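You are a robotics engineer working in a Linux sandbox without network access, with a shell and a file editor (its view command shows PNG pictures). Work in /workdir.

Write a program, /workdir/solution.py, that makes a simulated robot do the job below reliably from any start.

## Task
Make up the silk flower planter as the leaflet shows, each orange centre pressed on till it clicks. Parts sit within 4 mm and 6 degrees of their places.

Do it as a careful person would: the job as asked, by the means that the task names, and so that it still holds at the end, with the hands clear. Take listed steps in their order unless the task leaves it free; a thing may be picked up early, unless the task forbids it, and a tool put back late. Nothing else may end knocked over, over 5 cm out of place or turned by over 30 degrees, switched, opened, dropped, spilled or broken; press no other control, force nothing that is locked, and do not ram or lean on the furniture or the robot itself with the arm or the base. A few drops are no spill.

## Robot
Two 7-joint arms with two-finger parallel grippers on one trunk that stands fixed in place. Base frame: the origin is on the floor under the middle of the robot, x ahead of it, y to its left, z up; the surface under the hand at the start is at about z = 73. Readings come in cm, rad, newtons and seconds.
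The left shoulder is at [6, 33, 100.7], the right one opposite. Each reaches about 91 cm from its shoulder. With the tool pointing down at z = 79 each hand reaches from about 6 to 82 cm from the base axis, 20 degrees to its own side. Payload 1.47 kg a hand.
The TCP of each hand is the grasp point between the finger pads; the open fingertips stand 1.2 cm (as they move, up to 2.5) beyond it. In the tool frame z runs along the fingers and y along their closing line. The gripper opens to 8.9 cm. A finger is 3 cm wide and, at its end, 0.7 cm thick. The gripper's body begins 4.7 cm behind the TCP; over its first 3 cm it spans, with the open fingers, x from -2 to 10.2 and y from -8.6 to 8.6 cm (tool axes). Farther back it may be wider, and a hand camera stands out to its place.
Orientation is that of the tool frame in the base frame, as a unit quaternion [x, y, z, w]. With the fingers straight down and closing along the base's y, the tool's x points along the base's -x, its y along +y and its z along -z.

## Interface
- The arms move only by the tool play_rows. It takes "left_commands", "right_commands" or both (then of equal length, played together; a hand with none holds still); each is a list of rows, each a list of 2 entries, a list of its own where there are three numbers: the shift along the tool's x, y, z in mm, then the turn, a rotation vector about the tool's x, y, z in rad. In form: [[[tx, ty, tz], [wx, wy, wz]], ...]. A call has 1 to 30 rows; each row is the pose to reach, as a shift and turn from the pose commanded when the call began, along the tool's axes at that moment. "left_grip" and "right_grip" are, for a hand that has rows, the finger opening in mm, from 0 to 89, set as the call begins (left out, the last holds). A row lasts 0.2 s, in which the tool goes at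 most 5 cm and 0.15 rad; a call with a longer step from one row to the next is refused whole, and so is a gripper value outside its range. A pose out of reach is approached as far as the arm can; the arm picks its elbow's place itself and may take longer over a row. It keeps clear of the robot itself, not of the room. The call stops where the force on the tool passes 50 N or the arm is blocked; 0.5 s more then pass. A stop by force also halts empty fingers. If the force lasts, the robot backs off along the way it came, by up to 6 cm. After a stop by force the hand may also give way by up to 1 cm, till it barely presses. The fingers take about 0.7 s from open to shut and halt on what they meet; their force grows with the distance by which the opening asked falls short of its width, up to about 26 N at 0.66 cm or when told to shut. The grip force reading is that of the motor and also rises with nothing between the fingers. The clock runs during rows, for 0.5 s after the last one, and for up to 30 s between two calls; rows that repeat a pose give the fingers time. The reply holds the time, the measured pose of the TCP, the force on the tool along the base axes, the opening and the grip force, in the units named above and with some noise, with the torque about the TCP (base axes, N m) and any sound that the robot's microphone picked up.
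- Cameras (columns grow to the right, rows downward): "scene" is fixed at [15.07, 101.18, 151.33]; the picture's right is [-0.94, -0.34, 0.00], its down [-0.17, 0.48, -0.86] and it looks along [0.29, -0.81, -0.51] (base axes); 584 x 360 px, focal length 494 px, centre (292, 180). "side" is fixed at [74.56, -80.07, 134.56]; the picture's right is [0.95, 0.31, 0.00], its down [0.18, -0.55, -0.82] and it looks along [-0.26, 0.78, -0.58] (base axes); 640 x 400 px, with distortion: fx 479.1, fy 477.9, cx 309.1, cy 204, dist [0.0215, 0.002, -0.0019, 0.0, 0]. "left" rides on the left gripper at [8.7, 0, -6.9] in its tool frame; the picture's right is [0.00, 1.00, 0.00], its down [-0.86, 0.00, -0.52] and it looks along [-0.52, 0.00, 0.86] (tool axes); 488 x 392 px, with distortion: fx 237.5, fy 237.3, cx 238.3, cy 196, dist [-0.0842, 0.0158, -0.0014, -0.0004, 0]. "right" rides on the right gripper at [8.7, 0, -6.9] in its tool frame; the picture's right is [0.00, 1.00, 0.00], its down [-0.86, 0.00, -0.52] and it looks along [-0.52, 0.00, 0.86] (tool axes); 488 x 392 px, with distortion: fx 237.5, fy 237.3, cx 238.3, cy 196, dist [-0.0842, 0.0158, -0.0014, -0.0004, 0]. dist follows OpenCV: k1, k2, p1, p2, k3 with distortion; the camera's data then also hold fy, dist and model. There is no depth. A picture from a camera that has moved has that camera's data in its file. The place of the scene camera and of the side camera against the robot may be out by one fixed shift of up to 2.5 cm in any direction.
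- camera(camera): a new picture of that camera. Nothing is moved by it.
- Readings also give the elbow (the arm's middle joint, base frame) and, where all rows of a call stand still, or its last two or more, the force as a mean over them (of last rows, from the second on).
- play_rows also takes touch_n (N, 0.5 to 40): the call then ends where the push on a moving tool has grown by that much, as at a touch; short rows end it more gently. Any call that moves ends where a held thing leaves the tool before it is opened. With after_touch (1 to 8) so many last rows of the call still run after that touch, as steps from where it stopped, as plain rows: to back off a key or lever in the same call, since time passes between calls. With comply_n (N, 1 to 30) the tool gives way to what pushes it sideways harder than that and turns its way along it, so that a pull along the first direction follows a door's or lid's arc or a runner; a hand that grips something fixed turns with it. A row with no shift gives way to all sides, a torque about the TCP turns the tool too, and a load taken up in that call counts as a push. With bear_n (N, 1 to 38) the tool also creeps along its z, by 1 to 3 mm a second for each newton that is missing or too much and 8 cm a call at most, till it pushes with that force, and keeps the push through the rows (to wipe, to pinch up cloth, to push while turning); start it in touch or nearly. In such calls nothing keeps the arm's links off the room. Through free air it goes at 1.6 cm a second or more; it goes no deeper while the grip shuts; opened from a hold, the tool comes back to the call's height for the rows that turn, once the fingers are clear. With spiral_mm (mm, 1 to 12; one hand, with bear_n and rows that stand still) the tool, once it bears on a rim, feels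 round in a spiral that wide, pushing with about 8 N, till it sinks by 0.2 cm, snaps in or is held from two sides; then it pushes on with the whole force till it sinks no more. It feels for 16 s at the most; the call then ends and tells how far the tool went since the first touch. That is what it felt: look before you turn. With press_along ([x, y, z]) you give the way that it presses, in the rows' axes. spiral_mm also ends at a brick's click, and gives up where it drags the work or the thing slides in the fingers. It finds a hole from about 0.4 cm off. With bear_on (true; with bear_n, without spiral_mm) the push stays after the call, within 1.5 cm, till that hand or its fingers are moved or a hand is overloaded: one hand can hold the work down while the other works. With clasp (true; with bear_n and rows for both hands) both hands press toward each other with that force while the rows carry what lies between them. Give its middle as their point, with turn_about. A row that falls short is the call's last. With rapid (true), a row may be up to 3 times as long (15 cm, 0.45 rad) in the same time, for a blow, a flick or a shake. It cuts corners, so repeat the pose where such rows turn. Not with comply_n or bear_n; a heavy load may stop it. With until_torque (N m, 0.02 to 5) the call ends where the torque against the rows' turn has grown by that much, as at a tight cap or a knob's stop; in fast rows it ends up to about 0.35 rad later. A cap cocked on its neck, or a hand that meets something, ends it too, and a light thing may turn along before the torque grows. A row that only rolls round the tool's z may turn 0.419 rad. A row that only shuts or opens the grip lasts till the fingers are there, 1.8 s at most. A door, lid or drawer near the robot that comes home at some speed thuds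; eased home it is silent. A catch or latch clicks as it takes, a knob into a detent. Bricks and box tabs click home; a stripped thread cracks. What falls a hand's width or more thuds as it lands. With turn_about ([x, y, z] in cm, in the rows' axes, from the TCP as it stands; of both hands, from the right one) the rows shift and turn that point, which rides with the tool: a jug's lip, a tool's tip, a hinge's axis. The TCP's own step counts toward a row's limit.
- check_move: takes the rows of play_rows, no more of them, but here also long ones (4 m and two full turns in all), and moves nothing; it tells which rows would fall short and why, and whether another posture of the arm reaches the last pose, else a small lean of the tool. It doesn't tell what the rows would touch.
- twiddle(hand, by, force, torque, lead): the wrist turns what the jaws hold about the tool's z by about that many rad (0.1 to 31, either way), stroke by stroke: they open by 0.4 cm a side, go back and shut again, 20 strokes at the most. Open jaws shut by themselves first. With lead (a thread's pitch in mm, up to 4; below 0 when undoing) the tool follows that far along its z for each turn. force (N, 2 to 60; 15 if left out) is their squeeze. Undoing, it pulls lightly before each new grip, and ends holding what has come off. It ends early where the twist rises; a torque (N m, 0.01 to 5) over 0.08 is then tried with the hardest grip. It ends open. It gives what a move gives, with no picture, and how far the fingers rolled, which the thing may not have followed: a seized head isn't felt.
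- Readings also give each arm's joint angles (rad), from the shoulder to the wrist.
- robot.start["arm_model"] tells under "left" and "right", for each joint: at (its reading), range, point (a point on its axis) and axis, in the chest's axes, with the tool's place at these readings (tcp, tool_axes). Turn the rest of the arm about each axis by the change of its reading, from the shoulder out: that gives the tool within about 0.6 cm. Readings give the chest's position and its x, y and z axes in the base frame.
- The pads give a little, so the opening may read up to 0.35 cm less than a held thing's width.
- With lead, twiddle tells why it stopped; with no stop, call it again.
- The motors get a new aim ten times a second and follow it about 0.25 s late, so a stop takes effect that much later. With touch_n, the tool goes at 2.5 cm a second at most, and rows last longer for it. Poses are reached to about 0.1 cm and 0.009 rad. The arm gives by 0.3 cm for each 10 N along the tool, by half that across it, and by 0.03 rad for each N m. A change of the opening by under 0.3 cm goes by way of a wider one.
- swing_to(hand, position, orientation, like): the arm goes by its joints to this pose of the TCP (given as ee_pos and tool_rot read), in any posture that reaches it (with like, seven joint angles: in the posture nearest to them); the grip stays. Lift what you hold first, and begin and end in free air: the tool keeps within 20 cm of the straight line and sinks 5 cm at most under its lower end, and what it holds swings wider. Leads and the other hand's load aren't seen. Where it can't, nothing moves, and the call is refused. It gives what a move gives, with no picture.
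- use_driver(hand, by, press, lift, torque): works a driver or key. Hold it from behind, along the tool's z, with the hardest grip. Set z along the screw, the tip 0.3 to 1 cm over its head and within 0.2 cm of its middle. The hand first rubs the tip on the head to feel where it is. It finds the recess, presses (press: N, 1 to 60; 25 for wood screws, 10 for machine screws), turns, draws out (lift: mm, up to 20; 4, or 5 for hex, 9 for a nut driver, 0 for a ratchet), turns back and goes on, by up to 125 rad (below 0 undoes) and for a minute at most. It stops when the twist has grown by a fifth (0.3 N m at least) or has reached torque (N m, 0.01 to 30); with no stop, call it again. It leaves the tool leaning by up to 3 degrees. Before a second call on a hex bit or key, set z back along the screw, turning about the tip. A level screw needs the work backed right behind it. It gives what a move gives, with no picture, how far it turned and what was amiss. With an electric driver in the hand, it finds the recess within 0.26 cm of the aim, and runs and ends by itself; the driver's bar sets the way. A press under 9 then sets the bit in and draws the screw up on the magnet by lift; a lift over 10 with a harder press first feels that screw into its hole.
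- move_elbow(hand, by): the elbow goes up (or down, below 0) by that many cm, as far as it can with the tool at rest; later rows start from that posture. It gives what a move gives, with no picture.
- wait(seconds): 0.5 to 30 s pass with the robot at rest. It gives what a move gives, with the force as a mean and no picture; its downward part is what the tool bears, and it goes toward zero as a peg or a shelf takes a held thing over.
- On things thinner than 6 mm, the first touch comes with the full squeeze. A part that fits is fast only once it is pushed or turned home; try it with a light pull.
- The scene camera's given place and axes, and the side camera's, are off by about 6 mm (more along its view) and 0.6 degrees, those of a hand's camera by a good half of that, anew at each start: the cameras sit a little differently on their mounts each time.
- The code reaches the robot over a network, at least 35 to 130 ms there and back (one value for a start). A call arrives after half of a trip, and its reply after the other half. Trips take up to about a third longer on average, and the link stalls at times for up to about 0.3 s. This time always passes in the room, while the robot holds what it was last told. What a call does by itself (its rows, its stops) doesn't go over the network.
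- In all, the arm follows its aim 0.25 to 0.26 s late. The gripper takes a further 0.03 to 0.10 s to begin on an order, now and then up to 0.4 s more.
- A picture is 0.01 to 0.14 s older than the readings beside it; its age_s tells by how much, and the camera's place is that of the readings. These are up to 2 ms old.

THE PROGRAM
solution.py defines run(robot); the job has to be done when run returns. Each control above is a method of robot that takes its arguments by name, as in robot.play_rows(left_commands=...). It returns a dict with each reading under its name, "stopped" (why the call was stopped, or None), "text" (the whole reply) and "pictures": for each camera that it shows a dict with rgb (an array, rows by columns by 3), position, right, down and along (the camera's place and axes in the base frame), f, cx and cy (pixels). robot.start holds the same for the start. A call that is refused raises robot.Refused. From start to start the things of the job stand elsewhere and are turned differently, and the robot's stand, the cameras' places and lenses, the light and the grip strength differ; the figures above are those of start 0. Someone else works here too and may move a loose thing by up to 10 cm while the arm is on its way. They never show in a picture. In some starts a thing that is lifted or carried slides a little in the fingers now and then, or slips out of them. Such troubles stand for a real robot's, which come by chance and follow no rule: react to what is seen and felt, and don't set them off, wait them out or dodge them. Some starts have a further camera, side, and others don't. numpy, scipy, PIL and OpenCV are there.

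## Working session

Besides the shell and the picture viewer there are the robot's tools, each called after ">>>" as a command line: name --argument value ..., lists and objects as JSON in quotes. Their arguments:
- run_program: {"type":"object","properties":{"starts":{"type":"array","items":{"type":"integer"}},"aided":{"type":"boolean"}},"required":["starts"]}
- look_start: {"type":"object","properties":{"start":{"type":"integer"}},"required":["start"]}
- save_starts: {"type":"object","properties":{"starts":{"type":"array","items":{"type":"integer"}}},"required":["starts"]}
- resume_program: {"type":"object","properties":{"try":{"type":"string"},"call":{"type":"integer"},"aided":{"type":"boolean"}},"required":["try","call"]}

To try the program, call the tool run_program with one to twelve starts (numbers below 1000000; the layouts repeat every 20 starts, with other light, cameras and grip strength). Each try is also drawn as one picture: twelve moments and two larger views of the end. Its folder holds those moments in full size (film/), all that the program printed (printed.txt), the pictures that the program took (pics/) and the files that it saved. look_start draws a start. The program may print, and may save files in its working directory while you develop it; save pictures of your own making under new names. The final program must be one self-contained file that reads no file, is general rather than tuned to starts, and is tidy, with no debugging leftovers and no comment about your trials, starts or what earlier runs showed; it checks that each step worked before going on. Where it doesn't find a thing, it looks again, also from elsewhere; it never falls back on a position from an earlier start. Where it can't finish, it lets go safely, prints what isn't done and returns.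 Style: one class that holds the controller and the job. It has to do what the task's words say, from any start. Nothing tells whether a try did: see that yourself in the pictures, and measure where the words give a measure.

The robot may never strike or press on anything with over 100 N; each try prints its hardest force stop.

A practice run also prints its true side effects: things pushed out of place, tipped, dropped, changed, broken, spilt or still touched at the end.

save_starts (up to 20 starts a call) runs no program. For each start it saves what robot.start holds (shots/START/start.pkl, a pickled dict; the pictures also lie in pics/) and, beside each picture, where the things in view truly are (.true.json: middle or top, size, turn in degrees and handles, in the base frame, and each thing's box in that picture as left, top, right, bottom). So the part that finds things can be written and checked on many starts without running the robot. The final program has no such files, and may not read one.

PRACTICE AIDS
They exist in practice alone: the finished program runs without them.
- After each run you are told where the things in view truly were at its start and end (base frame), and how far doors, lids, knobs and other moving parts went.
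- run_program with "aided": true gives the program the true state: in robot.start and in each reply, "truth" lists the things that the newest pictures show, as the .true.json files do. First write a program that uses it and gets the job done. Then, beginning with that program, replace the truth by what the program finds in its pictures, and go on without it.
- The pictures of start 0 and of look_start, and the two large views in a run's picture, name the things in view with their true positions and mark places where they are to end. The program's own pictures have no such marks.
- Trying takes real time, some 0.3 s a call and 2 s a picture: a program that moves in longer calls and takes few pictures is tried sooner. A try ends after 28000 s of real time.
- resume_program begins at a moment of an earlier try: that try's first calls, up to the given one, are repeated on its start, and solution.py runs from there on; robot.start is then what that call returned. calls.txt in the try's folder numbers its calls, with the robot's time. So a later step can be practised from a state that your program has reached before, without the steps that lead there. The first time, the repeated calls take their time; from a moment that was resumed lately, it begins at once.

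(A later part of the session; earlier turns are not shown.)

```bash
cd /workdir && sed -n 980,1300p solution.py
```

```text
            for other in sorted(near, key=lambda other: np.linalg.norm(other.at - part.at)):
                cost, grip = self.easiest_grip(other, self.surroundings(other))
                if np.isfinite(cost):
                    return Record(part=other, grip=grip, holes=[])
        return None

    def plan_rescue(self, kind, holes):
        """A plan for a fallen or hemmed-in part: a pick goes straight to its hole, and any other is stood in the open first."""
        for part in self.loose(kind, *SLIP_ONS):
            if part.hemmed or not self.standing(part):
                cost, grip = self.easiest_grip(part, self.surroundings(part))
                plan = Record(part=part, grip=grip, holes=holes * (part.kind in PICKS)) if np.isfinite(cost) else self.plan_room(part)
                if plan:
                    return plan
        return None

    def plan_clearing(self):
        """A plan to bring forward a part that the flowers would shut in."""
        for part in self.loose(*SLIP_ONS):
            later = self.terrain([part] + self.loose("stem"), self.flowers())
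            if part.moves < 3 and all(self.grasp(part, grip, later)[0] > grip.cost + 3.5 for grip in self.grips(part.kind)):
                cost, grip = self.easiest_grip(part, self.surroundings(part))
                if cost < self.easiest_grip(part, later)[0] - 1:
                    return Record(part=part, grip=grip, holes=[])
        return None

    def plan_next(self, kind, holes):
        """A plan for the hardest hole, with the part and the grip that suit it best."""
        grips = self.grips(kind)
        loose = self.loose(kind)
        taking = []
        for part in loose:
            terrain = self.surroundings(part)
            taking.append([self.grasp(part, grip, terrain)[0] + 0.3 * (grip.hand != self.hand) for grip in grips])
        plans = []
        for hole in holes:
            terrain = self.terrain(self.built(hole))
            giving = [np.inf if grip.wing else self.setting(kind, grip, hole, terrain)[0] for grip in grips]
            detour = min(give + grip.cost for give, grip in zip(giving, grips)) + (20 if kind == "stem" else 6)
            options = [Record(cost=take + min(give, detour), part=part, grip=grip, holes=[hole] * int(give <= detour))
                       for part, costs in zip(loose, taking) if part.colour == hole or part.colour not in FLOWERS
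                       for grip, take, give in zip(grips, costs, giving)]
            plans += sorted((plan for plan in options if np.isfinite(plan.cost)), key=lambda plan: plan.cost)[:1]
        if plans:
            return max(plans, key=lambda plan: (len(plan.holes), plan.cost))
        for part in loose:
            plan = self.plan_room(part)
            if plan:
                return plan
        self.shunned = {hand: [] for hand in SIDE}
        loose[0].hemmed = True
        return self.lose(loose[0], "could not be taken to its place")

    def route(self, goal, opening=None):
        """Corners of a way to the goal: up, over the obstacles as low as is safe, and down. None if out of reach."""
        hand, start = self.hand, self.pose[self.hand]
        terrain = [np.maximum(heights, self.table + 2.0) for heights in self.terrain()]
        load = self.load() if self.held else None
        openings = {self.opening(), opening or self.opening()}
        ways = []
        for pulls in ((0, 0), (0, 8), (8, 0), (8, 8), (16, 16), (26, 26), (-8, -8), (-16, -16)):
            bends = [pose + np.r_[pull * heading(bearing(SHOULDER[hand] - pose[:3])), 0, 0, 0] for pose, pull in zip((start, goal), pulls)]
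            way = [start]
            for corner in bends + [goal]:
                count = np.ceil(np.linalg.norm((corner - way[-1]) * [1, 1, 0, 0.2, 0.2, 0.2]) / 1.0)
                way += list(np.linspace(way[-1], corner, int(count) + 1)[1:])
            way = np.array(way + [goal] * (len(way) == 1))
            need = way[:, 2] + np.max([self.shortfall(terrain, way, min(size, FULL_OPENING), 2, load) for size in openings], axis=0)
            need = ndimage.maximum_filter1d(need, 3) + 0.6
            need[[0, -1]] = np.maximum(need[[0, -1]], [start[2], goal[2]])
            way[:, 2] = self.arch(need)
            stretch = self.stretch(hand, way)
            strain = 20 * max(stretch.max() - REACH - 0.5, 0) + 3 * max(NEAREST - stretch.min(), 0)
            ways.append((strain + way[:, 2].max() + 0.25 * np.abs(pulls).sum(), way))
        way = min(ways, key=lambda entry: entry[0])[1]
        if self.stretch(hand, way).max() > REACH + 0.8:
            return []
        bent = np.linalg.norm(np.diff(way, 2, axis=0), axis=1) > 1e-4
        return [way[0], *way[1:-1][bent], way[-1], goal]

    @staticmethod
    def arch(heights):
        """The lowest concave line that keeps above these heights."""
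        index = np.arange(len(heights))
        corners = [0]
        while corners[-1] < index[-1]:
            last = corners[-1]
            corners.append(last + 1 + np.argmax((heights[last + 1:] - heights[last]) / (index[last + 1:] - last) + 1e-9 * index[last + 1:]))
        return np.interp(index, corners, heights[corners])

    @staticmethod
    def hidden(point, eye, terrain):
        """For how long a stretch the line of sight to a point runs through other things."""
        line = np.linspace(point, eye, 50)[1:]
        return np.mean(terrain[1][cells(line)] > line[:, 2] + 0.3) * np.linalg.norm(eye - point)

    def vantage(self, point, yaw, lean, distance, terrain, opening=FULL_OPENING, pitch=0):
        """A pose from which the working hand's camera sees the point, looking about along this yaw and lean."""
        poses, costs = [], []
        for turn, slant, extra in product((0, 15, -15, 30, -30, 50, -50, 75, -75, 110, -110, 180), (4, 16, 28, 40, 52), (0, 5, 12)):
            ray = np.sin(np.radians(slant)) * heading(yaw + turn) - np.cos(np.radians(slant)) * UP
            cost = min(self.hidden(point, point - distance * ray, terrain), 6) + abs(turn) / 30 + abs(slant - lean) / 25 + extra / 4
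            for tilt in (slant - 28, slant - 18, slant - 8):
                angles = (yaw + turn, tilt, 0)
                poses.append(np.r_[point - (distance + extra) * ray - tool_axes(angles) @ CAMERA, angles])
                costs.append(cost + abs(tilt - pitch) / 40)
        return self.best_pose(self.hand, poses, terrain, (opening,), 1.0, np.array(costs))[1]

    # ---------------------------------------------------------------- lost parts

    def look(self, point, yaw, lean, distance, terrain, opening=FULL_OPENING, pitch=0):
        """A list with one picture of the point, or an empty one if the arm gets to no place for it."""
        for _ in range(3):
            pose = self.vantage(point, yaw, lean, distance, terrain, opening or self.opening(), pitch)
            if pose is not None and self.try_travel(pose, opening):
                return [self.photograph()]
        return []

    def use_nearer(self, point):
        """Changes hands if the point lies well on the other's side."""
        self.use("left" if point[1] > 10 else "right" if point[1] < -10 else self.hand)

    def blobs(self, part, views):
        """Clouds of points at which the views show the part's colour and nothing known accounts for it."""
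        for view in views:
            known = self.outline(Record(view=view, low=0, zoom=1, seen=view.open), self.lookalikes(part))
            view.masks["stray"] = self.mask(view, part.colour) * (1 - cv2.dilate(known, np.ones((7, 7), np.uint8)))
        heights = np.arange(0.4, 17, 0.5)
        score = np.stack([self.votes(views, "stray", height) - self.votes(views, "table", height) for height in heights], -1)
        score[self.stains[part.colour] | (self.clutter > 8)] = 0
        labels, _ = ndimage.label(score > 1.5, np.ones((3, 3, 3)))
        blobs = []
        for label, box in enumerate(ndimage.find_objects(labels), 1):
            values = score[box] * (labels[box] == label)
            index = np.argwhere(values > 0.7 * values.max()) + [side.start for side in box]
            if len(index) > 7:
                points = np.c_[index[:, :2] * MAP_CELL + MAP_ORIGIN, self.table + heights[index[:, 2]]]
                blobs.append((values.max() ** 2 * min(len(index), 60), points))
        return [points for _, points in sorted(blobs, key=lambda blob: -blob[0])]

    def resting_ways(self, part, blob):
        """Copies of the part where the blob is, in all the ways that it could have come to rest there."""
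        form = KINDS[part.kind]
        middle = blob.mean(0)
        longest = np.linalg.eigh(np.cov(blob.T))[1][:, 2]
        along, slope = bearing(longest), np.degrees(np.arcsin(longest[2]))
        tilts = (LYING_TILTS[part.kind], -LYING_TILTS[part.kind])
        turns = [(along, 0, 0), (along, 0, 180)]
        if part.kind == "stem":
            turns += [(along + 90, 0, tilt - lean) for tilt in tilts for lean in (0, slope)]
        elif part.kind in LENGTHS:
            turns += [(along, 0, tilt) for tilt in tilts] + [(along, -slope, tilt) for tilt in range(0, 360, 45) if abs(slope) > 10]
        else:
            turns += product(range(0, 180, 45), [0], tilts)
        heart = UP * (5.2 if part.kind == "stem" else 0.85 * form.level if part.kind in HUBS else form.level)
        over_planter = np.all(abs((middle - self.planter.at) @ spin(self.planter.yaw)) < [4.5, 12.8, 20])
        ways = []
        for axes in Rotation.from_euler("ZYX", turns, degrees=True).as_matrix():
            lowest = (np.vstack(form.shape + [np.zeros((1, 3))]) @ axes.T)[:, 2].min()
            at = middle - axes @ heart
            levels = [self.table + PLANTER_TOP * over_planter - lowest]
            if abs(at[2] - levels[0]) > 1.0:
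                levels.append(max(at[2], self.table - lowest))
            for level in levels:
                ways.append(Record(**{**vars(part), "at": np.r_[at[:2], level], "axes": axes, "hole": None}))
        for hole in HOLES:
            if np.linalg.norm((middle - self.hole(hole))[:2]) < 1.5:
                at = np.r_[self.hole(hole)[:2], self.table + form.seat]
                ways.append(Record(**{**vars(part), "at": at, "axes": spin(along), "hole": hole}))
        return ways

    def fit_freely(self, part, way, views, tilting):
        """Fits a way of resting to the views: its place and yaw, or its height and tilt as well."""
        form = KINDS[part.kind]
        heart = way.at + form.level * way.axes[:, 2]
        body = np.vstack(form.shape + [np.zeros((1, 3))])

        def pose(values):
            x, y, yaw, z, *tilt = np.r_[values, np.zeros(3)][:6]
            axes = Rotation.from_rotvec(0.35 * np.r_[tilt, 0]).as_matrix() @ spin(20 * yaw) @ way.axes
            at = heart + [x, y, z] - form.level * axes[:, 2]
            return at + UP * max(self.table - (at + body @ axes.T)[:, 2].min(), 0), axes

        best, overlaps = self.fit(part, views, lambda values: self.pieces(way, *pose(values), whole=True),
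                                  [0.5] * (6 if tilting else 3), 2.0)
        at, axes = pose(best)
        lowest = (at + body @ axes.T)[:, 2].min() - self.table
        afloat = not way.hole and min(lowest, abs(lowest - PLANTER_TOP)) > 0.6
        return Record(**{**vars(way), "at": at, "axes": axes, "overlap": overlaps.mean() - 0.06 * afloat})

    def recognise(self, part, blob, views):
        """Works out from close views how the part lies where the blob is. Returns a copy of it lying so."""
        blob = min(self.blobs(part, views) + [blob + 3 * UP], key=lambda near: np.linalg.norm(near.mean(0) - blob.mean(0)))
        ways = sorted((self.fit_freely(part, way, views, False) for way in self.resting_ways(part, blob)),
                      key=lambda way: -way.overlap)
        tilted = max((self.fit_freely(part, way, views, True) for way in ways[:3]), key=lambda way: way.overlap)
        tilted = self.fit_freely(part, tilted, views, True)
        tilted.hole = None
        uprightness = np.cos(np.radians([0, LYING_TILTS[part.kind], 180]))
        steady = next(way for way in ways if np.isclose(way.axes[2, 2], uprightness).any())
        steady = self.fit_freely(part, steady, views, False) if not steady.hole else steady
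        return steady if steady.overlap > tilted.overlap - 0.04 else tilted

    def locate(self, part):
        """Looks for a lost part in ever wider circles, and notes where and how it lies."""
        views, tried, best = [], [], Record(overlap=0)
        for reach, yaws in ((0, (20, 90, 170)), (14, (0, 90, 180, 270)), (30, range(30, 360, 60))):
            terrain = self.terrain()
            for yaw in yaws:
                point = np.clip(part.at + reach * heading(yaw), [32, -48, self.table + 2], [78, 48, self.table + 2])
                self.use_nearer(point)
                views += self.look(point, yaw * SIDE[self.hand], 24, 30, terrain)
            for blob in self.blobs(part, views)[:3]:
                spot = blob.mean(0)
                if best.overlap > 0.66 or any(np.linalg.norm(spot - other) < 1.5 for other in tried):
                    continue
                tried.append(spot)
                self.use_nearer(spot)
                close = [view for yaw in (10, 100, 190) for view in
                         self.look(spot, yaw * SIDE[self.hand], 38, 22 if part.kind in PICKS else 17, self.terrain())]
                if len(close) > 1:
                    found = self.recognise(part, blob, close)
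                    best = max(best, found, key=lambda way: way.overlap)
                    self.clutter = np.minimum(self.clutter, self.skyline(close))
            if best.overlap > 0.5:
                suits = best.hole in self.open_holes(part.kind) and part.colour in (best.hole, "green", "red")
                part.at, part.axes, part.hole, part.lost = best.at, best.axes, best.hole if suits else None, False
                return
        raise RuntimeError(f"the {part.colour} {part.kind} was not found")

    # ---------------------------------------------------------------- handling

    def foot(self):
        """Where the held part's foot is."""
        at, axes = self.tool(self.hand)
        return at + axes @ self.held.foot

    def load(self):
        """Points that fill the held part's room, in the tool's frame."""
        bulk = KINDS[self.held.part.kind].bulk
        return self.held.foot + np.vstack(np.linspace(bulk, bulk.mean(0), 4)) @ self.held.axes.T

    def lose(self, part, reason):
        part.lost, part.hole = True, None
        raise RuntimeError(f"the {part.colour} {part.kind} {reason}")

    def check_hold(self):
        """Makes sure that what the hand took is still in its fingers."""
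        if self.held and self.opening() < 0.65 * self.held.shut + 0.35 * self.held.width:
            part = self.held.part
            part.at, self.held = self.foot(), None
            self.lose(part, "slipped out of the fingers")

    def shifted(self):
        """Whether the fingers' opening tells that the held part has turned in them."""
        self.check_hold()
        return abs(self.opening() - self.held.width) > (0.45 if self.held.part.kind in HUBS else 0.13)

    def inspect(self, part, grip, yaw):
        """Looks at a standing part from near by and notes just where it is."""
        form = KINDS[part.kind]
        tall = part.kind == "stem"
        views = self.look(part.at + form.level * UP, yaw + 45 * SIDE[self.hand] * tall, 24, 17 + 4 * tall,
                          self.terrain(), max(grip.opening, 5.0), grip.pitch)
        if views:
            seen = self.measure(part, views)
            if seen.overlap < (0.4 if part.moves > 3 or tall else 0.6) or np.linalg.norm(seen.at - part.at) > 1.5:
                part.moves += 1
                self.lose(part, "is not where it was")
            part.at, part.axes = seen.at, seen.axes

    def pick(self, part, grip):
        """Takes a part up."""
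        self.use(grip.hand)
        terrain = self.surroundings(part)
        if self.standing(part):
            self.inspect(part, grip, self.grasp(part, grip, terrain)[1][3])
        cost, pose = self.grasp(part, grip, terrain)
        if not np.isfinite(cost):
            raise RuntimeError(f"there is no room for the fingers at the {part.kind}")
        top = np.vstack(self.pieces(part, whole=True))[:, 2].max()
        above = raised(pose, max(top + 1.0 - pose[2] + fingertip(grip.width), 1.5))
        self.travel(above, grip.opening, [pose])
        self.settle(above)
        view = self.photograph()
        if self.share(part, view, "table") > 0.5 + self.share(part, view, part.colour):
            self.lose(part, "is not where it was")
        if not any(other.hole for other in self.parts) and self.planter_amiss(view):
            if self.follow_planter():
                raise RuntimeError("the planter has been moved")
            self.travel(above, grip.opening, [pose])
            self.settle(above)
        there = self.slide(pose, 0.35, touch=4)
        if not there and self.tool(self.hand)[0][2] < pose[2] + 0.1:
            there, pose = True, raised(pose, 0.1)
        if there:
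            self.settle(pose)
            there = self.set_fingers(grip.shut)
        empty = self.opening() < grip.shut + 0.15
        if not there or empty or abs(self.opening() - grip.width) > 0.42:
            if not there or not empty:
                self.shunned[self.hand].append(pose)
            self.set_fingers(grip.opening)
            self.slide(above)
            self.lose(part, "could not be gripped")
        at, axes = self.tool(self.hand)
        foot = (part.at - at) @ axes
        foot[1] = foot[1] if grip.wing else GRIP_SHIFT
        axes = tool_axes(pose[3:]).T @ part.axes
        form = KINDS[part.kind]
        low = min(([x, 0, fingertip(grip.width)] - foot) @ axes[:, 2] for x in (-1.5, 1.5))
        self.held = Record(part=part, hand=self.hand, foot=foot, axes=axes, pitch=upright_pitch(axes[:, 2]),
                           turn=grip.turn, width=self.opening(), opening=grip.opening, shut=grip.shut,
                           sure=self.standing(part), drop=max(form.drop, PLANTER_TOP + 0.5 - form.seat - low))
        if not (grip.wing and self.draw_out()):
            self.slide(raised(pose, 3.0), 0.8)
            self.check_hold()

    def draw_out(self):
        """Draws a leaf pair by its wing along the table to where its hub is easy to grip. Returns whether there is a way."""
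        part, start = self.held.part, raised(self.pose[self.hand], 0.2)
```

```bash
cd /workdir && sed -n 1300,1643p solution.py
```

```text
        part, start = self.held.part, raised(self.pose[self.hand], 0.2)
        now, later = self.terrain(), self.terrain(extra=self.flowers())
        grips = [grip for grip in self.grips(part.kind) if not grip.wing]
        options = []
        for distance, yaw in product((4, 6, 8, 11, 14), range(0, 360, 15)):
            shift = distance * heading(yaw)
            way = np.linspace(start, start + np.r_[shift, 0, 0, 0], 2 * distance + 1)[2:]
            there = Record(**{**vars(part), "at": part.at + shift})
            if (self.bare[cells(there.at)] and self.within_reach(self.hand, raised(way, 2.0)).all()
                    and self.shortfall(now, way, self.held.width + 0.8, 0, self.load()).max() <= 0):
                options.append((min(self.grasp(there, grip, later)[0] for grip in grips) + distance / 10, way[-1]))
        cost, end = min(options, key=lambda option: option[0], default=(np.inf, None))
        if cost > 4:
            return False
        self.play(self.steps([start, end], 0.45), touch=3)
        self.check_hold()
        self.let_go()
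        part.moves += 1
        return True

    def let_go(self, hole=None, wider=0.8):
        """Opens the fingers and lifts them clear of the part."""
        held = self.held
        part, form = held.part, KINDS[held.part.kind]
        at, axes = self.tool(self.hand)
        top = max((at + self.load() @ axes.T)[:, 2].max(), self.entry(part.kind) if hole else 0)
        part.at = np.r_[self.foot()[:2], self.table + (form.seat if hole else 0)]
        part.axes, part.hole, part.hemmed = spin(self.pose[self.hand][3] + held.turn), hole, False
        self.held = None
        self.set_fingers(min(held.width + wider, FULL_OPENING))
        self.slide(raised(self.pose[self.hand], max(top + 1.2 + fingertip(held.width) - at[2], 2.0)), 1.0)

    def release_pitch(self):
        """The pitch at which to put the held part down: upright if the hand can lean so far.

        Else a flat part is tipped far enough to fall on to its foot, and a tall one is laid on its side.
        """
        pitch = self.held.pitch
        utmost = np.clip(pitch, *RELEASE_PITCHES)
        if utmost == pitch or self.held.part.kind in HUBS:
            return utmost
        return np.clip(pitch - 90 * np.sign(pitch), min(FALLEN_PITCHES), max(FALLEN_PITCHES))

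    def resting_pose(self, pitch, rise):
        """A pose that has the held part over a roomy spot near the planter, best where both hands can take it again."""
        held = self.held
        part, load = held.part, self.load()
        body = load @ tool_axes([0, pitch, 0]).T
        base = np.r_[(body.max(0) + body.min(0))[:2] / 2, body[:, 2].min()]
        hold = Record(pitch=pitch, foot=base @ tool_axes([0, pitch, 0]))
        level = [np.zeros(MAP_SHAPE)] * 2
        rise += max(self.shortfall(level, self.poses_for(hold, np.zeros(3))[:1], held.opening, 0)[0], 0) + 0.1
        terrain = self.terrain(extra=self.flowers())
        room = ndimage.distance_transform_edt(self.bare & (terrain[0] <= self.table + 0.01)) * MAP_CELL
        spots = np.array([(x, y, self.table) for x in np.arange(27, 64, 1.5) for y in np.arange(-39, 40, 1.5)])
        spots = spots[room[cells(spots)] > min(np.linalg.norm((body - base)[:, :2], axis=1).max(), 4.3) + 0.5]
        spots = spots[np.linalg.norm(spots - part.at, axis=1) > 4]
        worth = np.minimum(room[cells(spots)], 7.0 if pitch == held.pitch else 10.0)
        worth -= 0.1 * np.linalg.norm(spots[:, :2] - [self.planter.at[0] - 16, 0], axis=1)
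        lying = pitch != held.pitch and part.kind not in HUBS
        grips = [grip for grip in self.grips(part.kind) if not grip.pitch and (lying or not grip.turn)]
        options = []
        for index in np.argsort(-worth)[:400:2]:
            poses = self.poses_for(hold, spots[index] + rise * UP)
            cost, pose = self.best_pose(self.hand, poses, terrain, (held.width, held.opening), 3.5, load=load)
            if np.isfinite(cost) and len(options) < 60:
                axes = tool_axes(pose[3:])
                there = Record(kind=part.kind, hole=None, hemmed=False, at=pose[:3] + axes @ held.foot if lying else spots[index],
                               axes=axes @ held.axes if lying else spin(pose[3] + held.turn))
                again = [min(self.grasp(there, grip, terrain)[0], 20 if lying else 6) for grip in grips]
                options.append((cost - worth[index] + (min(again) if lying else sum(again)), pose))
        return min(options, key=lambda option: option[0])[1] if options else None

    def set_down(self):
        """Puts the held part on the table, as upright as the hand can turn it."""
        held = self.held
        pitch = self.release_pitch()
        for rise in (0, 1.5, 3.0):
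            pose = self.resting_pose(pitch, rise)
            if pose is not None:
                break
        else:
            raise RuntimeError(f"there is no room to set the {held.part.kind} down")
        self.travel(raised(pose, 1.2), then=[pose])
        self.slide(raised(pose, -0.4), 0.1, touch=2.5)
        self.check_hold()
        self.let_go(wider=0.8 if pitch == held.pitch else 2.5)
        held.part.moves += 1
        held.part.lost = not held.sure or rise > 0

    def feel_in(self, pose, target):
        """Lowers the held part to the pose, or so far in that it will sink home by itself. Returns whether it did.

        Each touch short of that tells where the opening is not, and on a hole's chamfer, how far off it is.
        """
        kind = self.held.part.kind
        form = KINDS[kind]
        rest = self.table + form.seat + self.held.drop
        grid = np.stack(np.meshgrid(*[np.arange(-0.7, 0.71, 0.025)] * 2, indexing="ij"), -1)
        prior = np.exp(-np.linalg.norm(grid @ spin(pose[3])[:2, :2] / [0.15, 0.1], axis=-1))
        catch = 0.08 if kind in PICKS else 0.14
        level, shoulder, misses = self.entry(kind), self.table + STEM_SHOULDER, []
        threaded = shoulder - 0.6 if kind == "leaf" else level - (1.3 if kind in PICKS else 0.6)
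        self.heard = ""
        for _ in range(18 if kind in (*PICKS, "leaf") else 10):
            belief = prior.copy()
            if misses:
                off = np.array([np.linalg.norm(grid - miss[:2], axis=-1) for miss in misses])
                belief *= np.prod(1 - 0.9 * np.exp(-(off / catch) ** 4), axis=0)
                if kind in PICKS:
                    rims = np.array(misses)[:, 2, None, None] + np.maximum(0.35 - off, 0)
                    belief *= np.prod(0.05 + np.exp(-0.5 * ((rims - rims.mean(0)) / 0.06) ** 2), axis=0)
            shift = grid[np.unravel_index(ndimage.gaussian_filter(belief, 0.7 * catch / 0.025).argmax(), belief.shape)]
            trial = pose + np.r_[shift, 0, 0, 0, 0]
            self.settle(raised(trial, level - rest + 0.45))
            if kind == "leaf" and level == self.entry(kind) and self.slide(raised(trial, shoulder - rest + 0.45), 0.15, touch=2.5):
                level, catch, misses = shoulder, 0.1, []
                self.settle(raised(trial, level - rest + 0.45))
            if not self.reading["stopped"]:
                self.slide(raised(trial, -0.3 * (not self.held.drop)), 0.12, touch=5 if kind in PICKS else 2.5)
            foot = self.foot()
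            if kind == "centre" and foot[2] < level - 0.25 and self.press_home(trial):
                return True
            self.check_hold()
            if kind != "centre" and foot[2] < threaded:
                return True
            if foot[2] < level - 0.8:
                catch, level, misses = 0.08, foot[2], []
            misses.append(np.r_[(foot - target)[:2], foot[2]])
            self.slide(raised(self.pose[self.hand], 0.5))
            if self.shifted():
                break
        self.slide(raised(trial, self.entry(kind) - rest + 1.5), 0.5)
        self.check_hold()
        return False

    def press_home(self, pose):
        """Presses the held centre down, harder each time and at last with a higher grip. Returns whether it clicked."""
        for force in (12, 17, 22, 22):
            if "snap" in self.heard:
                break
            self.slide(raised(pose, -0.9), 0.06, touch=force)
            if "snap" not in self.heard:
                self.slide(raised(pose, 0.05))
                if force > 20 and self.foot()[2] < self.entry("centre"):
                    self.set_fingers(self.held.width + 0.6)
                    self.slide(raised(pose, 0.2))
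                    self.set_fingers(self.held.shut)
        return "snap" in self.heard

    def planter_amiss(self, view):
        """Whether the view shows something foreign where the planter's moss should be, or moss beyond its ends."""
        x, y = np.mgrid[-3:3.1:0.5, -16:16.1:0.5]
        points = self.planter.at + np.dstack([x, y, np.full_like(x, PLANTER_TOP)]) @ spin(self.planter.yaw).T
        in_sight = self.sample(view, view.open, points)
        table, moss, *colours = (self.sample(view, self.mask(view, colour), points) for colour in ("table", "moss", *COLOURS))
        foreign = in_sight - np.max([moss, *colours], axis=0) + 3 * table
        inside = abs(y) <= 11
        return foreign[inside].sum() > 0.2 * in_sight[inside].sum() or moss[abs(y) > 13].sum() > 30

    def follow_planter(self):
        """Looks anew where the planter and its flowers stand. Returns whether any of them has moved."""
        terrain = self.terrain(extra=[self.planter.at + revolved((16, 0), (16, 17))])
        top = self.planter.at + PLANTER_TOP * UP
        views = [view for yaw in (0, 50, 110) for view in self.look(top, yaw * SIDE[self.hand], 24, 36, terrain, None)]
        placed, moved = [part for part in self.parts if part.hole], False
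        for at, across in [*self.mossy(views), *self.mossy(views, 1.0), *self.mossy(views, 2.0)][:1]:
            turn = wrapped(across - self.planter.yaw, 180)
            if 1.5 < np.linalg.norm(at - self.planter.at) + abs(turn) / 5 < 25:
                for part in placed:
                    part.at, part.axes = at + spin(turn) @ (part.at - self.planter.at), spin(turn) @ part.axes
                self.planter, moved = Record(at=at, yaw=self.planter.yaw + turn), True
        for flower in filter(None, map(self.built, FLOWERS)):
            seen = max((self.measure(part, views) for part in flower), key=lambda seen: seen.overlap)
            shift = (seen.at - flower[0].at) * [1, 1, 0]
            if seen.overlap > 0.5 and (moved or np.linalg.norm(shift) > 0.3):
                moved = True
                for part in flower:
                    part.at = part.at + shift
        return moved

    def slip(self, view):
        """How far the held part's foot shows from where it should be, as far as the view tells that."""
        kind, foot, axes = self.held.part.kind, self.foot(), self.tool(self.hand)[1]
        if kind in PICKS:
            across = np.linspace(-1.1, 1.1, 89)
            points = foot + np.linspace(0.4, 1.4, 11)[:, None, None] * UP + across[:, None] * axes[:, 1]
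            stick = self.sample(view, self.mask(view, "green"), points).mean(0)
            return 0.85 * axes[:, 1] * (across @ stick / stick.sum() if 0.28 < stick.mean() < 0.46 else 0)
        if kind not in HUBS:
            return np.zeros(3)
        guess = foot + HUBS[kind][0] * UP
        middle, unround = self.round_middle(view, guess, *HUBS[kind][1:], 0.3)
        if kind == "leaf":
            ahead = heading(self.pose[self.hand][3])
            return 0.8 * ahead * ((middle - guess) @ ahead) * (unround < 0.55)
        return (middle - guess) * (unround < 0.3)

    def install(self, holes, doubting=True):
        """Puts the held part in the one of these holes that it reaches best, or leaves it in the hand."""
        held = self.held
        kind, form = held.part.kind, KINDS[held.part.kind]
        settings = [(*self.setting(kind, held, hole, self.terrain(self.built(hole))), hole) for hole in holes]
        cost, pose, hole = min(settings, key=lambda setting: setting[0])
        if not np.isfinite(cost) or abs(held.pitch) > 70:
            return
        self.travel(raised(pose, self.hover(kind) - self.table - form.seat - held.drop), then=[pose])
        if self.shifted():
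            raise RuntimeError(f"the {kind} has shifted in the fingers")
        view = self.photograph()
        if doubting and self.planter_amiss(view):
            self.follow_planter()
            return self.install(holes, False)
        if kind in PICKS:
            target, unround = self.round_middle(view, self.hole(hole), 0.6, 1.15, 0.45)
            target = self.hole(hole) if unround > 0.3 else target
        else:
            target = min(self.built(hole), key=lambda part: part.at[2]).at
        slip = self.slip(view)
        held.foot = held.foot + slip @ self.tool(self.hand)[1]
        pose[:3] += (target - self.hole(hole)) * [1, 1, 0] - slip
        if not self.feel_in(pose, target):
            if doubting and self.follow_planter():
                return self.install(holes, False)
            held.sure = False
            raise RuntimeError(f"the {kind} would not go into its place")
        self.let_go(hole)
        held.part.at[:2], held.part.moves = target[:2], 0
        self.shunned = {hand: [] for hand in SIDE}

    def straighten(self, part, error):
        """Turns a leaf pair or the bow into line with the planter by pushing on its wings with the open fingers."""
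        away = wrapped(self.planter.yaw, 180)
        level, half_width = WING_EDGES[part.kind]
        opening, back = (5.2, 2.6) if abs(error) < 25 else (3.4, 4.2)
        edge = part.at + level * UP - (half_width + back) * heading(away)
        poses = []
        for pitch in (45, -45, 52, -52, 38, -38):
            angles = (away + 180 * (pitch < 0), pitch, 0)
            end = [np.sign(pitch) * 1.5 - 0.6 / np.sin(np.radians(pitch)), 0, fingertip(opening)]
            poses.append(np.r_[edge - tool_axes(angles) @ end, angles])
        terrain = self.terrain([part])
        ways = [(*self.best_pose(hand, poses, terrain, (opening,), 3.0, np.arange(6) // 2 + 0.5 * (hand != self.hand)), hand)
                for hand in SIDE]
        cost, start, hand = min(ways, key=lambda way: way[0])
        part.moves += 1 if np.isfinite(cost) else 4
        if not np.isfinite(cost):
            return
        self.use(hand)
        forward, sideways = np.r_[heading(away), 0, 0, 0], np.r_[heading(away + 90), 0, 0, 0]
        self.travel(raised(start, 1.5), opening, [start])
        self.slide(start, 0.4, touch=2.5)
        if abs(error) < 55:
            self.settle(start + 0.3 * forward)
            self.slide(start + (back + 0.12) * forward, 0.12, touch=2.5)
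        elif self.slide(start + (back - 1.4) * forward, 0.2, touch=2.5):
            self.slide(start + (back - 1.4) * forward - 4.5 * np.sign(error) * sideways, 0.2, touch=2.5)
        self.slide(self.pose[hand] - back * forward, 0.5)
        self.slide(raised(self.pose[hand], 2.0))

    # ---------------------------------------------------------------- the job

    def open_holes(self, kind):
        """The holes that still lack a part of this kind."""
        return [hole for hole in (["bow"] if kind == "bow" else FLOWERS) if all(part.kind != kind for part in self.built(hole))]

    def fetch(self, kind):
        """Brings one part of a kind to its place, or does what has to come before that."""
        holes = self.open_holes(kind)
        plan = self.plan_rescue(kind, holes) or kind in ("bow", "stem", "leaf") and self.plan_clearing() or self.plan_next(kind, holes)
        self.pick(plan.part, plan.grip)
        if plan.holes:
            self.install(plan.holes)

    def review(self, kind):
        """Looks the planter over after a step and straightens one thing that has turned. Returns whether all was well."""
        views = self.look(self.planter.at + 8 * UP, wrapped(self.planter.yaw, 180), 20 if kind in ("bow", "stem", "leaf") else 38,
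                          27, self.terrain())
        if views and self.planter_amiss(views[0]) and self.follow_planter():
            return False
        for part in self.parts * len(views):
            if part.hole and part.kind == kind != "centre" and part.moves < 2 and self.share(part, views[0], part.colour) < 0.3:
                part.moves += 1
                self.lose(part, "is not in its place")
            if part.hole and part.kind in LENGTHS:
                seen = max((self.measure(part, views, 1.5, turn) for turn in (0, 45, 90, 135)), key=lambda seen: seen.overlap)
                error = wrapped(bearing(seen.axes[:, 0]) - self.planter.yaw - 90, 180)
                if seen.overlap > 0.5:
                    part.axes = seen.axes
                    if abs(error) > (3.3 if part.kind == "leaf" else 4) and part.moves < 4:
                        self.straighten(part, error)
                        return False
        return True

    def do_step(self, kind):
        """Puts all parts of a kind in their places, and goes on from each mishap till one keeps coming back."""
        mishaps = Counter()
        for _ in range(80):
            lost = [part for part in self.parts if part.lost]
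            try:
                if self.clutter is None:
                    self.survey()
                elif self.held:
                    self.set_down()
                elif lost:
                    self.locate(lost[0])
                elif self.open_holes(kind):
                    self.fetch(kind)
                elif self.review(kind):
                    return
            except (RuntimeError, self.robot.Refused) as mishap:
                case = str(mishap), len(self.open_holes(kind))
                mishaps[case] += 3 if str(mishap).endswith("not found") else 1
                if mishaps[case] > 5:
                    raise RuntimeError(mishap) from None
        raise RuntimeError(f"the {kind} step did not come to an end")

    def leave(self):
        """Puts down what the hand may still hold and takes the hand clear."""
        if self.held:
            try:
                self.set_down()
            except RuntimeError:
                self.slide(raised(self.pose[self.hand], self.table - self.foot()[2]), 0.3, touch=3)
                self.let_go()
        self.park()

    def make_up(self):
        steps = list(KINDS)
        try:
            while steps:
                self.do_step(steps[0])
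                steps.pop(0)
            print("The planter is made up.")
        except (RuntimeError, self.robot.Refused) as trouble:
            print(f"Stopped because {trouble}. Steps not done: {', '.join(steps)}.")
        try:
            self.leave()
        except (RuntimeError, self.robot.Refused) as trouble:
            print(f"The hand could not be parked: {trouble}.")


def run(robot):
    PlanterMaker(robot).make_up()
```

```bash
cd /workdir && ls runs/031_start2178 runs/032_start2178 && head -c 1500 runs/031_start2178/calls.txt && echo ... && wc -l runs/031_start2178/calls.txt && cat runs/031_start2178/printed.txt | head -20 && cat tmp/t66.py && cat dev/cfg.json && cat build.py
```

```text
runs/031_start2178:
calls.txt
film
film.png
pics
printed.txt
solution.py

runs/032_start2178:
calls.txt
film
film.png
pics
printed.txt
solution.py
1 1.2 s play_rows
2 4.2 s swing_to
3 5.3 s play_rows
4 7.9 s swing_to
5 7.9 s check_move
6 10.1 s play_rows
7 10.2 s camera
8 10.2 s check_move
9 12.7 s play_rows
10 12.8 s camera
11 13.0 s check_move
12 14.9 s play_rows
13 15.0 s camera
14 15.1 s check_move
15 16.9 s play_rows
16 16.9 s camera
17 17.1 s check_move
18 20.4 s play_rows
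19 20.5 s camera
20 20.6 s check_move
21 24.1 s play_rows
22 24.2 s camera
23 24.3 s check_move
24 27.0 s play_rows
25 27.1 s camera
26 27.2 s check_move
27 29.3 s play_rows
28 29.4 s camera
29 29.5 s check_move
30 33.5 s play_rows
31 33.5 s camera
32 33.6 s check_move
33 36.7 s play_rows
34 36.8 s camera
35 36.9 s check_move
36 40.7 s play_rows
37 40.7 s camera
38 40.8 s check_move
39 44.0 s play_rows
40 44.0 s camera
41 44.1 s check_move
42 48.5 s play_rows
43 52.1 s swing_to
44 52.2 s check_move
45 56.8 s play_rows
46 56.8 s camera
47 56.9 s check_move
48 58.7 s play_rows
49 58.8 s camera
50 58.8 s check_move
51 63.4 s play_rows
52 63.5 s check_move
53 65.6 s play_rows
54 65.7 s camera
55 65.8 s check_move
56 68.1 s play_rows
57 68.2 s camera
58 68.3 s check_move
59 71.6 s play_rows
60 71.7 s camera
61 71.8 s check_move
62 75.3 s play_rows
63 75.4 s camera
64 75.5 s check_move
65 78.5 s play_rows
66 78.5 s camera
67 78.6 s check_move
68 80.8 s play_rows
69 80.8 s camera
70 80.9 s check_move
71 84.9 s play_rows
72 84.9 s camera
73 85.0 s check_move
74 88.2 s play_rows
75 88.2 s camera
76 88.3 s check_move
77 92.0 s play_rows
78 92.1 s camera
7...
720 runs/031_start2178/calls.txt
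The planter is made up.
import glob,re,os
for d in sorted(glob.glob('runs/031_*')):
    L=[l.split() for l in open(d+'/calls.txt') if re.match(r'\d+ ',l)]
    s=''.join({'camera':'C','play_rows':'p','check_move':'','swing_to':''}.get(l[3],'?') for l in L)
    cams=[i for i,c in enumerate(s) if c=='C']
    # runs of 5 or more pictures with at most 4 moves between them, after the survey: searches
    runs=[];cur=[0]
    for k in range(1,len(cams)):
        if cams[k]-cams[k-1]<=5: cur.append(k)
        else: runs.append(cur); cur=[k]
    runs.append(cur)
    print(d[5:],len(cams),[(r[0],len(r)) for r in runs if len(r)>=6])
{"p":{},"each":1,"tilt":[0,25],"move":0}import sys,glob
src=''.join(open(f).read() for f in sorted(glob.glob('/workdir/src/?_*.py')))
dev=src.replace('import cv2\n',"import sys; sys.path.insert(0, '/workdir/dev')\nfrom dbg import log, dump, truth, debug, sabotage, fake_move, nearest, final\nimport cv2\n",1)
final=''.join(l for l in src.splitlines(True) if not l.rstrip().endswith('#D'))
while '\n\n\n    def' in final: final=final.replace('\n\n\n    def','\n\n    def')
open('/workdir/dev/core.py','w').write(dev)
out=final if 'final' in sys.argv else dev
compile(out,'s','exec'); open('/workdir/solution.py','w').write(out); print(len(final.splitlines()),'lines')
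```

```bash
cd /workdir && grep -h -i "could not be gripped\|grip.*open\|opening" runs/0[12]*/log.txt runs/030*/log.txt 2>/dev/null | head -5; ls dev; grep -n "DBG\|# dev\|dbg\|self.log\|note(" src/g_hand.py | head -40
```

```text
MISHAP the purple large could not be gripped
MISHAP the yellow small could not be gripped
MISHAP the yellow small could not be gripped
MISHAP the yellow small could not be gripped
MISHAP the yellow small could not be gripped
__pycache__
cfg.json
core.py
data.py
dbg.py
dry.py
ends.py
exp.py
lint.py
off.py
patch.py
pic.py
rec.py
show.py
summ.py
vis.py
xl.py
```

```bash
cd /workdir && cat dev/dbg.py && grep -n "#D" src/*.py | cut -c1-220 && cat runs/032_start2178/printed.txt | cut -c1-200 | head -40
```

```text
import pickle, copy, numpy as np
from rec import Rec
np.set_printoptions(suppress=True, linewidth=200)
R=None; D=None
def debug(robot):
    global R,D
    R=Rec(robot); D=open('dump.pkl','wb'); return R
def log(*a):
    if R: R.log(*a)
    else: print(*a)
def dump(tag,job=None,**kw):
    if not R: return
    st={k:v for k,v in vars(job).items() if k not in ('robot','clutter','bare','reading','stains') or (tag in('survey','examine') and k in('clutter','bare','stains'))}
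    st['reading']={k:v for k,v in job.reading.items() if k!='pictures'}
    pickle.dump((tag,R.n,R.npic,st,kw),D); D.flush()
def truth(job,hole):
    T=R.last_truth
    if not T: return
    h=job.hole(hole)
    log('  TRUE',[(t['name'].replace('flower ','')[:10],np.round(np.array(t['centre'][:2])-h[:2],1).tolist(),round(t['foot_top_z'][0]-73,1),t['yaw'],t['tilt']) for t in T if np.linalg.norm(np.array(t['centre'][:2])-h[:2])<3 and 'planter' not in t['name']])
def nearest(job,part):
    T=(R and R.last_truth) or []; key={'large':'large '+part.colour,'small':'small '+part.colour}.get(part.kind,part.kind)
    T=[t for t in T if key in t['name']]
    if not T: return None
    c=part.at+part.axes[:,2]*(6.5 if part.kind=='stem' else 0.6)
    t=min(T,key=lambda t:np.linalg.norm(np.array(t['centre'][:2])-c[:2]))
    yaw=round((t['yaw']-job.planter.yaw)%180-90,1)
    return (np.round(np.array(t['centre'][:2])-c[:2],1).tolist(),round(t['foot_top_z'][0]-73,1),'yaw',yaw,'tilt',t['tilt'])
import os,json
def sabotage(job,poses):
    """practice only: lets go of the held part on the way, to exercise the recovery"""
    cfg=json.load(open('/workdir/dev/cfg.json'))
    if not R or not job.held or not job.held.sure or len(poses)<6: return poses
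    if 'rng_' not in R.__dict__:
        R.__dict__['rng_']=np.random.default_rng(int(1000*abs(job.planter.at[0]))); R.__dict__['drops_']=[]
    rng=R.__dict__['rng_']; done=R.__dict__['drops_']; kind=job.held.part.kind
    if done.count(kind)>=cfg.get('each',1) or rng.random()>cfg['p'].get(kind,0): return poses
    done.append(kind); k=int(rng.integers(max(len(poses)//4,1),len(poses))); job.play(poses[:k])
    pose=poses[k-1].copy(); tilt=pose+np.r_[0,0,0,0,rng.choice([-1,1])*rng.uniform(*cfg['tilt']),rng.normal(0,6)]
    tilt[2]+=max(job.shortfall(job.terrain(),np.linspace(pose,tilt,6),job.held.opening,2,job.held.foot[None]).max()+1,0)
    f0=job.foot()
    if job.within_reach(job.hand,tilt[None])[0]: job.slide(pose*[1,1,0,1,1,1]+tilt*[0,0,1,0,0,0]); job.slide(tilt)
    log('SABOTAGE',kind,((job.foot()-job.planter.at)@__import__('core').spin(job.planter.yaw)).round(1),round(tilt[4]-pose[4]))
    job.set_fingers(min(job.held.width+1.5,8.9)); job.slide(job.pose[job.hand]+np.r_[0,0,3,0,0,0]); job.set_fingers(job.held.shut); job.check_hold()
    return job.steps([poses[-1]],3)
def final(job):
    T=(R and R.last_truth) or []
    P=[t for t in T if 'planter' in t['name']]
    if not P or job.planter is None: return
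    Z={'stem':81.0,'leaf':80.8,'calyx':84.6,'large':86.1,'small':86.9}; out=[]; n=0
    for h in ('pink','yellow','purple','bow'):
        at=job.hole(h)
        for t in T:
            if t is P[0] or np.linalg.norm(np.array(t['centre'][:2])-at[:2])>1.5: continue
            k=[k for k in Z if k in t['name']]; n+=1; bad=[]
            if k and abs(t['centre'][2]-Z[k[0]])>0.15: bad.append(f"z{t['centre'][2]}")
            if t['tilt']>3: bad.append(f"tilt{t['tilt']}")
            if not k or k[0]=='leaf': bad.append(f"yaw{(t['yaw']-P[0]['yaw']+90)%180-90:.0f}")
            if k and k[0] in('large','small') and h not in t['name']: bad.append('COLOUR')
            if bad: out.append(h[:3]+' '+(k[0] if k else t['name'])+' '+' '.join(bad))
    log('FINAL',n,'parts;',', '.join(out))

def fake_move(job,plan):
    """practice only: shifts the program's belief of the planter, as if the planter had been moved the other way"""
    if not R or not plan.holes: return
    cfg=json.load(open('/workdir/dev/cfg.json')); core=__import__('core')
    if not cfg.get('move') or 'moved_' in R.__dict__: return
    rng=np.random.default_rng(int(1000*abs(job.planter.at[0])))
    if plan.part.kind!=list(core.KINDS)[rng.integers(7)]: return
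    R.__dict__['moved_']=1; d=rng.uniform(2,8)*core.heading(rng.uniform(0,360)); turn=rng.uniform(-5,5); at=job.planter.at+d
    for p in job.parts:
        if p.hole: p.at,p.axes=at+core.spin(turn)@(p.at-job.planter.at),core.spin(turn)@p.axes
    job.planter=core.Record(at=at,yaw=job.planter.yaw+turn); log('FAKE',d.round(1),round(turn,1))
src/b_move.py:115:            log('  CHECK REFUSED')  #D
src/b_move.py:123:            log('  NO WAY', self.hand, self.pose[self.hand].round(), goal.round(), len(corners))  #D
src/b_move.py:126:        poses = sabotage(self, poses)  #D
src/b_move.py:154:                log('  SWING REFUSED')  #D
src/d_survey.py:21:            log('rings', np.round(scores, 2))  #D
src/d_survey.py:55:        log('ring counts', [sum(view.hand == hand for view, _, _ in rings) for hand in SIDE])  #D
src/d_survey.py:133:        log('parts', [(p.kind, p.colour[:3], p.at[:2].round(1).tolist(), round(float(p.overlap), 2)) for p in self.parts])  #D
src/f_find.py:94:        log('  WAYS', [(round(float(np.degrees(np.arccos(np.clip(w.axes[2, 2], -1, 1))))), round(float(w.at[2] - self.table), 1), w.hole, round(float(w.overlap), 2)) for w in ways[:3] + [steady, tilted]]
src/f_find.py:114:                log('  BLOB', part.kind, spot.round(1), len(blob), len(close))  #D
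src/f_find.py:115:                dump('examine', job=self, part=part, blob=blob, n=len(close))  #D
src/f_find.py:123:                log('  FOUND', part.kind, part.at.round(1), 'tilt', round(np.degrees(np.arccos(np.clip(part.axes[2, 2], -1, 1)))), part.hole, round(best.overlap, 2), 'TRUE', nearest(self, part))  #D
src/g_hand.py:37:            log('  inspect', part.kind, (seen.at - part.at).round(2), round(wrapped(bearing(seen.axes[:, 0]) - bearing(part.axes[:, 0])), 1), round(seen.overlap, 2))  #D
src/g_hand.py:52:        log('  grasp', pose.round(1), round(cost, 1))  #D
src/g_hand.py:58:        log('  last look', round(self.share(part, view, part.colour), 2), round(self.share(part, view, "table"), 2))  #D
src/g_hand.py:62:            log('  DOUBT AT PICK')  #D
src/g_hand.py:75:            log('  BAD GRASP', there, self.opening())  #D
src/g_hand.py:108:        log('  DRAW', len(options), round(cost, 1), None if end is None else (end - start)[:2].round(1))  #D
src/g_hand.py:180:        log('  set down', pose.round(1), 'part pitch', round(held.pitch), 'rise', round(rise, 1))  #D
src/g_hand.py:219:            log('  probe', shift.round(2), 'foot', (foot - target)[:2].round(2), 'over seat', round(foot[2] - rest, 2), 'over entry', round(foot[2] - self.entry(kind), 2), self.heard)  #D
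src/g_hand.py:241:            log('  push', force, round(self.foot()[2] - self.table - KINDS["centre"].seat, 2), self.heard)  #D
src/g_hand.py:268:            log('  moss', (at - self.planter.at).round(2), round(turn, 1))  #D
src/g_hand.py:270:                log('  PLANTER MOVED', (at - self.planter.at).round(1), round(turn, 1))  #D
src/g_hand.py:277:            log('  STEM', seen.kind, shift.round(2), round(seen.overlap, 2), nearest(self, seen))  #D
src/g_hand.py:309:        log('  setting', hole, pose.round(1), round(cost, 1))  #D
src/g_hand.py:314:        dump('hover', part=held.part, job=self)  #D
src/g_hand.py:316:            log('  DOUBT')  #D
src/g_hand.py:321:            log('  ring', (target - self.hole(hole)).round(2), round(unround, 2))  #D
src/g_hand.py:326:        log('  slip', (slip @ spin(pose[3])).round(2), 'w', self.opening())  #D
src/g_hand.py:337:        truth(self, hole)  #D
src/g_hand.py:338:        dump('after', part=held.part, job=self)  #D
src/g_hand.py:356:        log('  STRAIGHTEN', part.kind, part.hole, round(error, 1), hand, start, round(cost, 1))  #D
src/h_job.py:11:        log('PLAN', plan.part.kind, plan.holes, plan.part.at.round(1), plan.grip.hand, plan.grip.pitch, plan.grip.turn)  #D
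src/h_job.py:13:        fake_move(self, plan)  #D
src/h_job.py:30:                log('  review', part.kind, part.hole, round(error, 1), round(seen.overlap, 2), 'TRUE', nearest(self, part))  #D
src/h_job.py:46:                    dump('survey', job=self)  #D
src/h_job.py:56:                log('MISHAP', mishap)  #D
src/h_job.py:82:        final(self)  #D
src/h_job.py:90:    robot = debug(robot)  #D
{'stopped': None, 'left_ee_pos': [33.92, 53.98, 103.98], 'left_ft_force': [0.0, 0.5, 0.4], 'left_grip_width': 8.88, 'left_gripper_force': 0.0, 'right_ee_pos': [62.1, -8.99, 82.57], 'right_ft_force': [
right [-0.    0.01 -1.  ]
None 2.21
```

```bash
cd /workdir && grep -l "could not be gripped" runs/*/log.txt | tr '\n' ' '; echo; grep -h -B3 "could not be gripped" runs/02*/log.txt runs/030*/log.txt | cut -c1-220 | tail -80
```

```text
runs/016_start396/log.txt runs/016_start465/log.txt runs/016_start503/log.txt runs/018_start507/log.txt runs/018_start561/log.txt runs/018_start592/log.txt runs/020_start700/log.txt runs/021_start842/log.txt runs/021_start886/log.txt runs/025_start1262/log.txt runs/027_start1626/log.txt runs/027_start1683/log.txt 
  BAD GRASP False 3.28
  #288 t470 l n3 [50.85, 20.81, 75.48] F [0.4, 0.1, 0.7] w 3.28 {'left_grip': 33.0}  
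  #289 t471 l n4 [50.76, 20.97, 77.63] F [-0.2, 0.7, 0.2] w 3.28   
MISHAP the green leaf could not be gripped
--
  BAD GRASP True 1.56
  #578 t1004 l n3 [40.79, -12.94, 75.22] F [0.6, 0.2, 0.2] w 8.92 {'left_grip': 89.0}  
  #579 t1005 l n4 [40.8, -13.27, 77.77] F [-0.3, 0.8, -0.2] w 8.92   
MISHAP the green leaf could not be gripped
--
  BAD GRASP False 3.28
  #873 t1475 l n3 [41.4, -11.25, 76.37] F [0.2, 0.8, 0.1] w 3.28 {'left_grip': 33.0}  
  #874 t1477 l n4 [41.47, -11.26, 79.13] F [-0.5, 0.3, -0.4] w 3.28   
MISHAP the green leaf could not be gripped
--
  BAD GRASP True 0.0
  #347 t627 r n3 [43.91, 23.3, 75.31] F [0.8, -0.1, -0.2] w 8.89 {'right_grip': 89.0}  
  #348 t628 r n3 [43.83, 23.44, 77.06] F [0.2, 0.2, 0.6] w 8.89   
MISHAP the green leaf could not be gripped
--
  BAD GRASP True 0.56
  #251 t424 l n3 [41.71, -15.97, 77.21] F [0.6, 0.0, -0.4] w 3.35 {'left_grip': 34.0}  
  #252 t425 l n6 [41.62, -16.08, 82.82] F [-0.9, 1.0, 0.7] w 3.35   
MISHAP the red bow could not be gripped
--
  BAD GRASP False 6.99
  #119 t197 r n3 [63.55, -4.44, 75.8] F [-0.2, -0.9, 0.1] w 6.99 {'right_grip': 69.5}  
  #120 t198 r n4 [63.52, -4.53, 78.02] F [0.3, 0.2, 0.3] w 6.99   
MISHAP the purple large could not be gripped
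--
  BAD GRASP True 2.34
  #258 t470 l n3 [48.28, 40.1, 75.92] F [-0.2, -0.1, 0.0] w 3.25 {'left_grip': 33.0}  
  #259 t471 l n4 [48.35, 39.94, 77.66] F [-0.9, -0.2, 0.3] w 3.25   
MISHAP the green leaf could not be gripped
```

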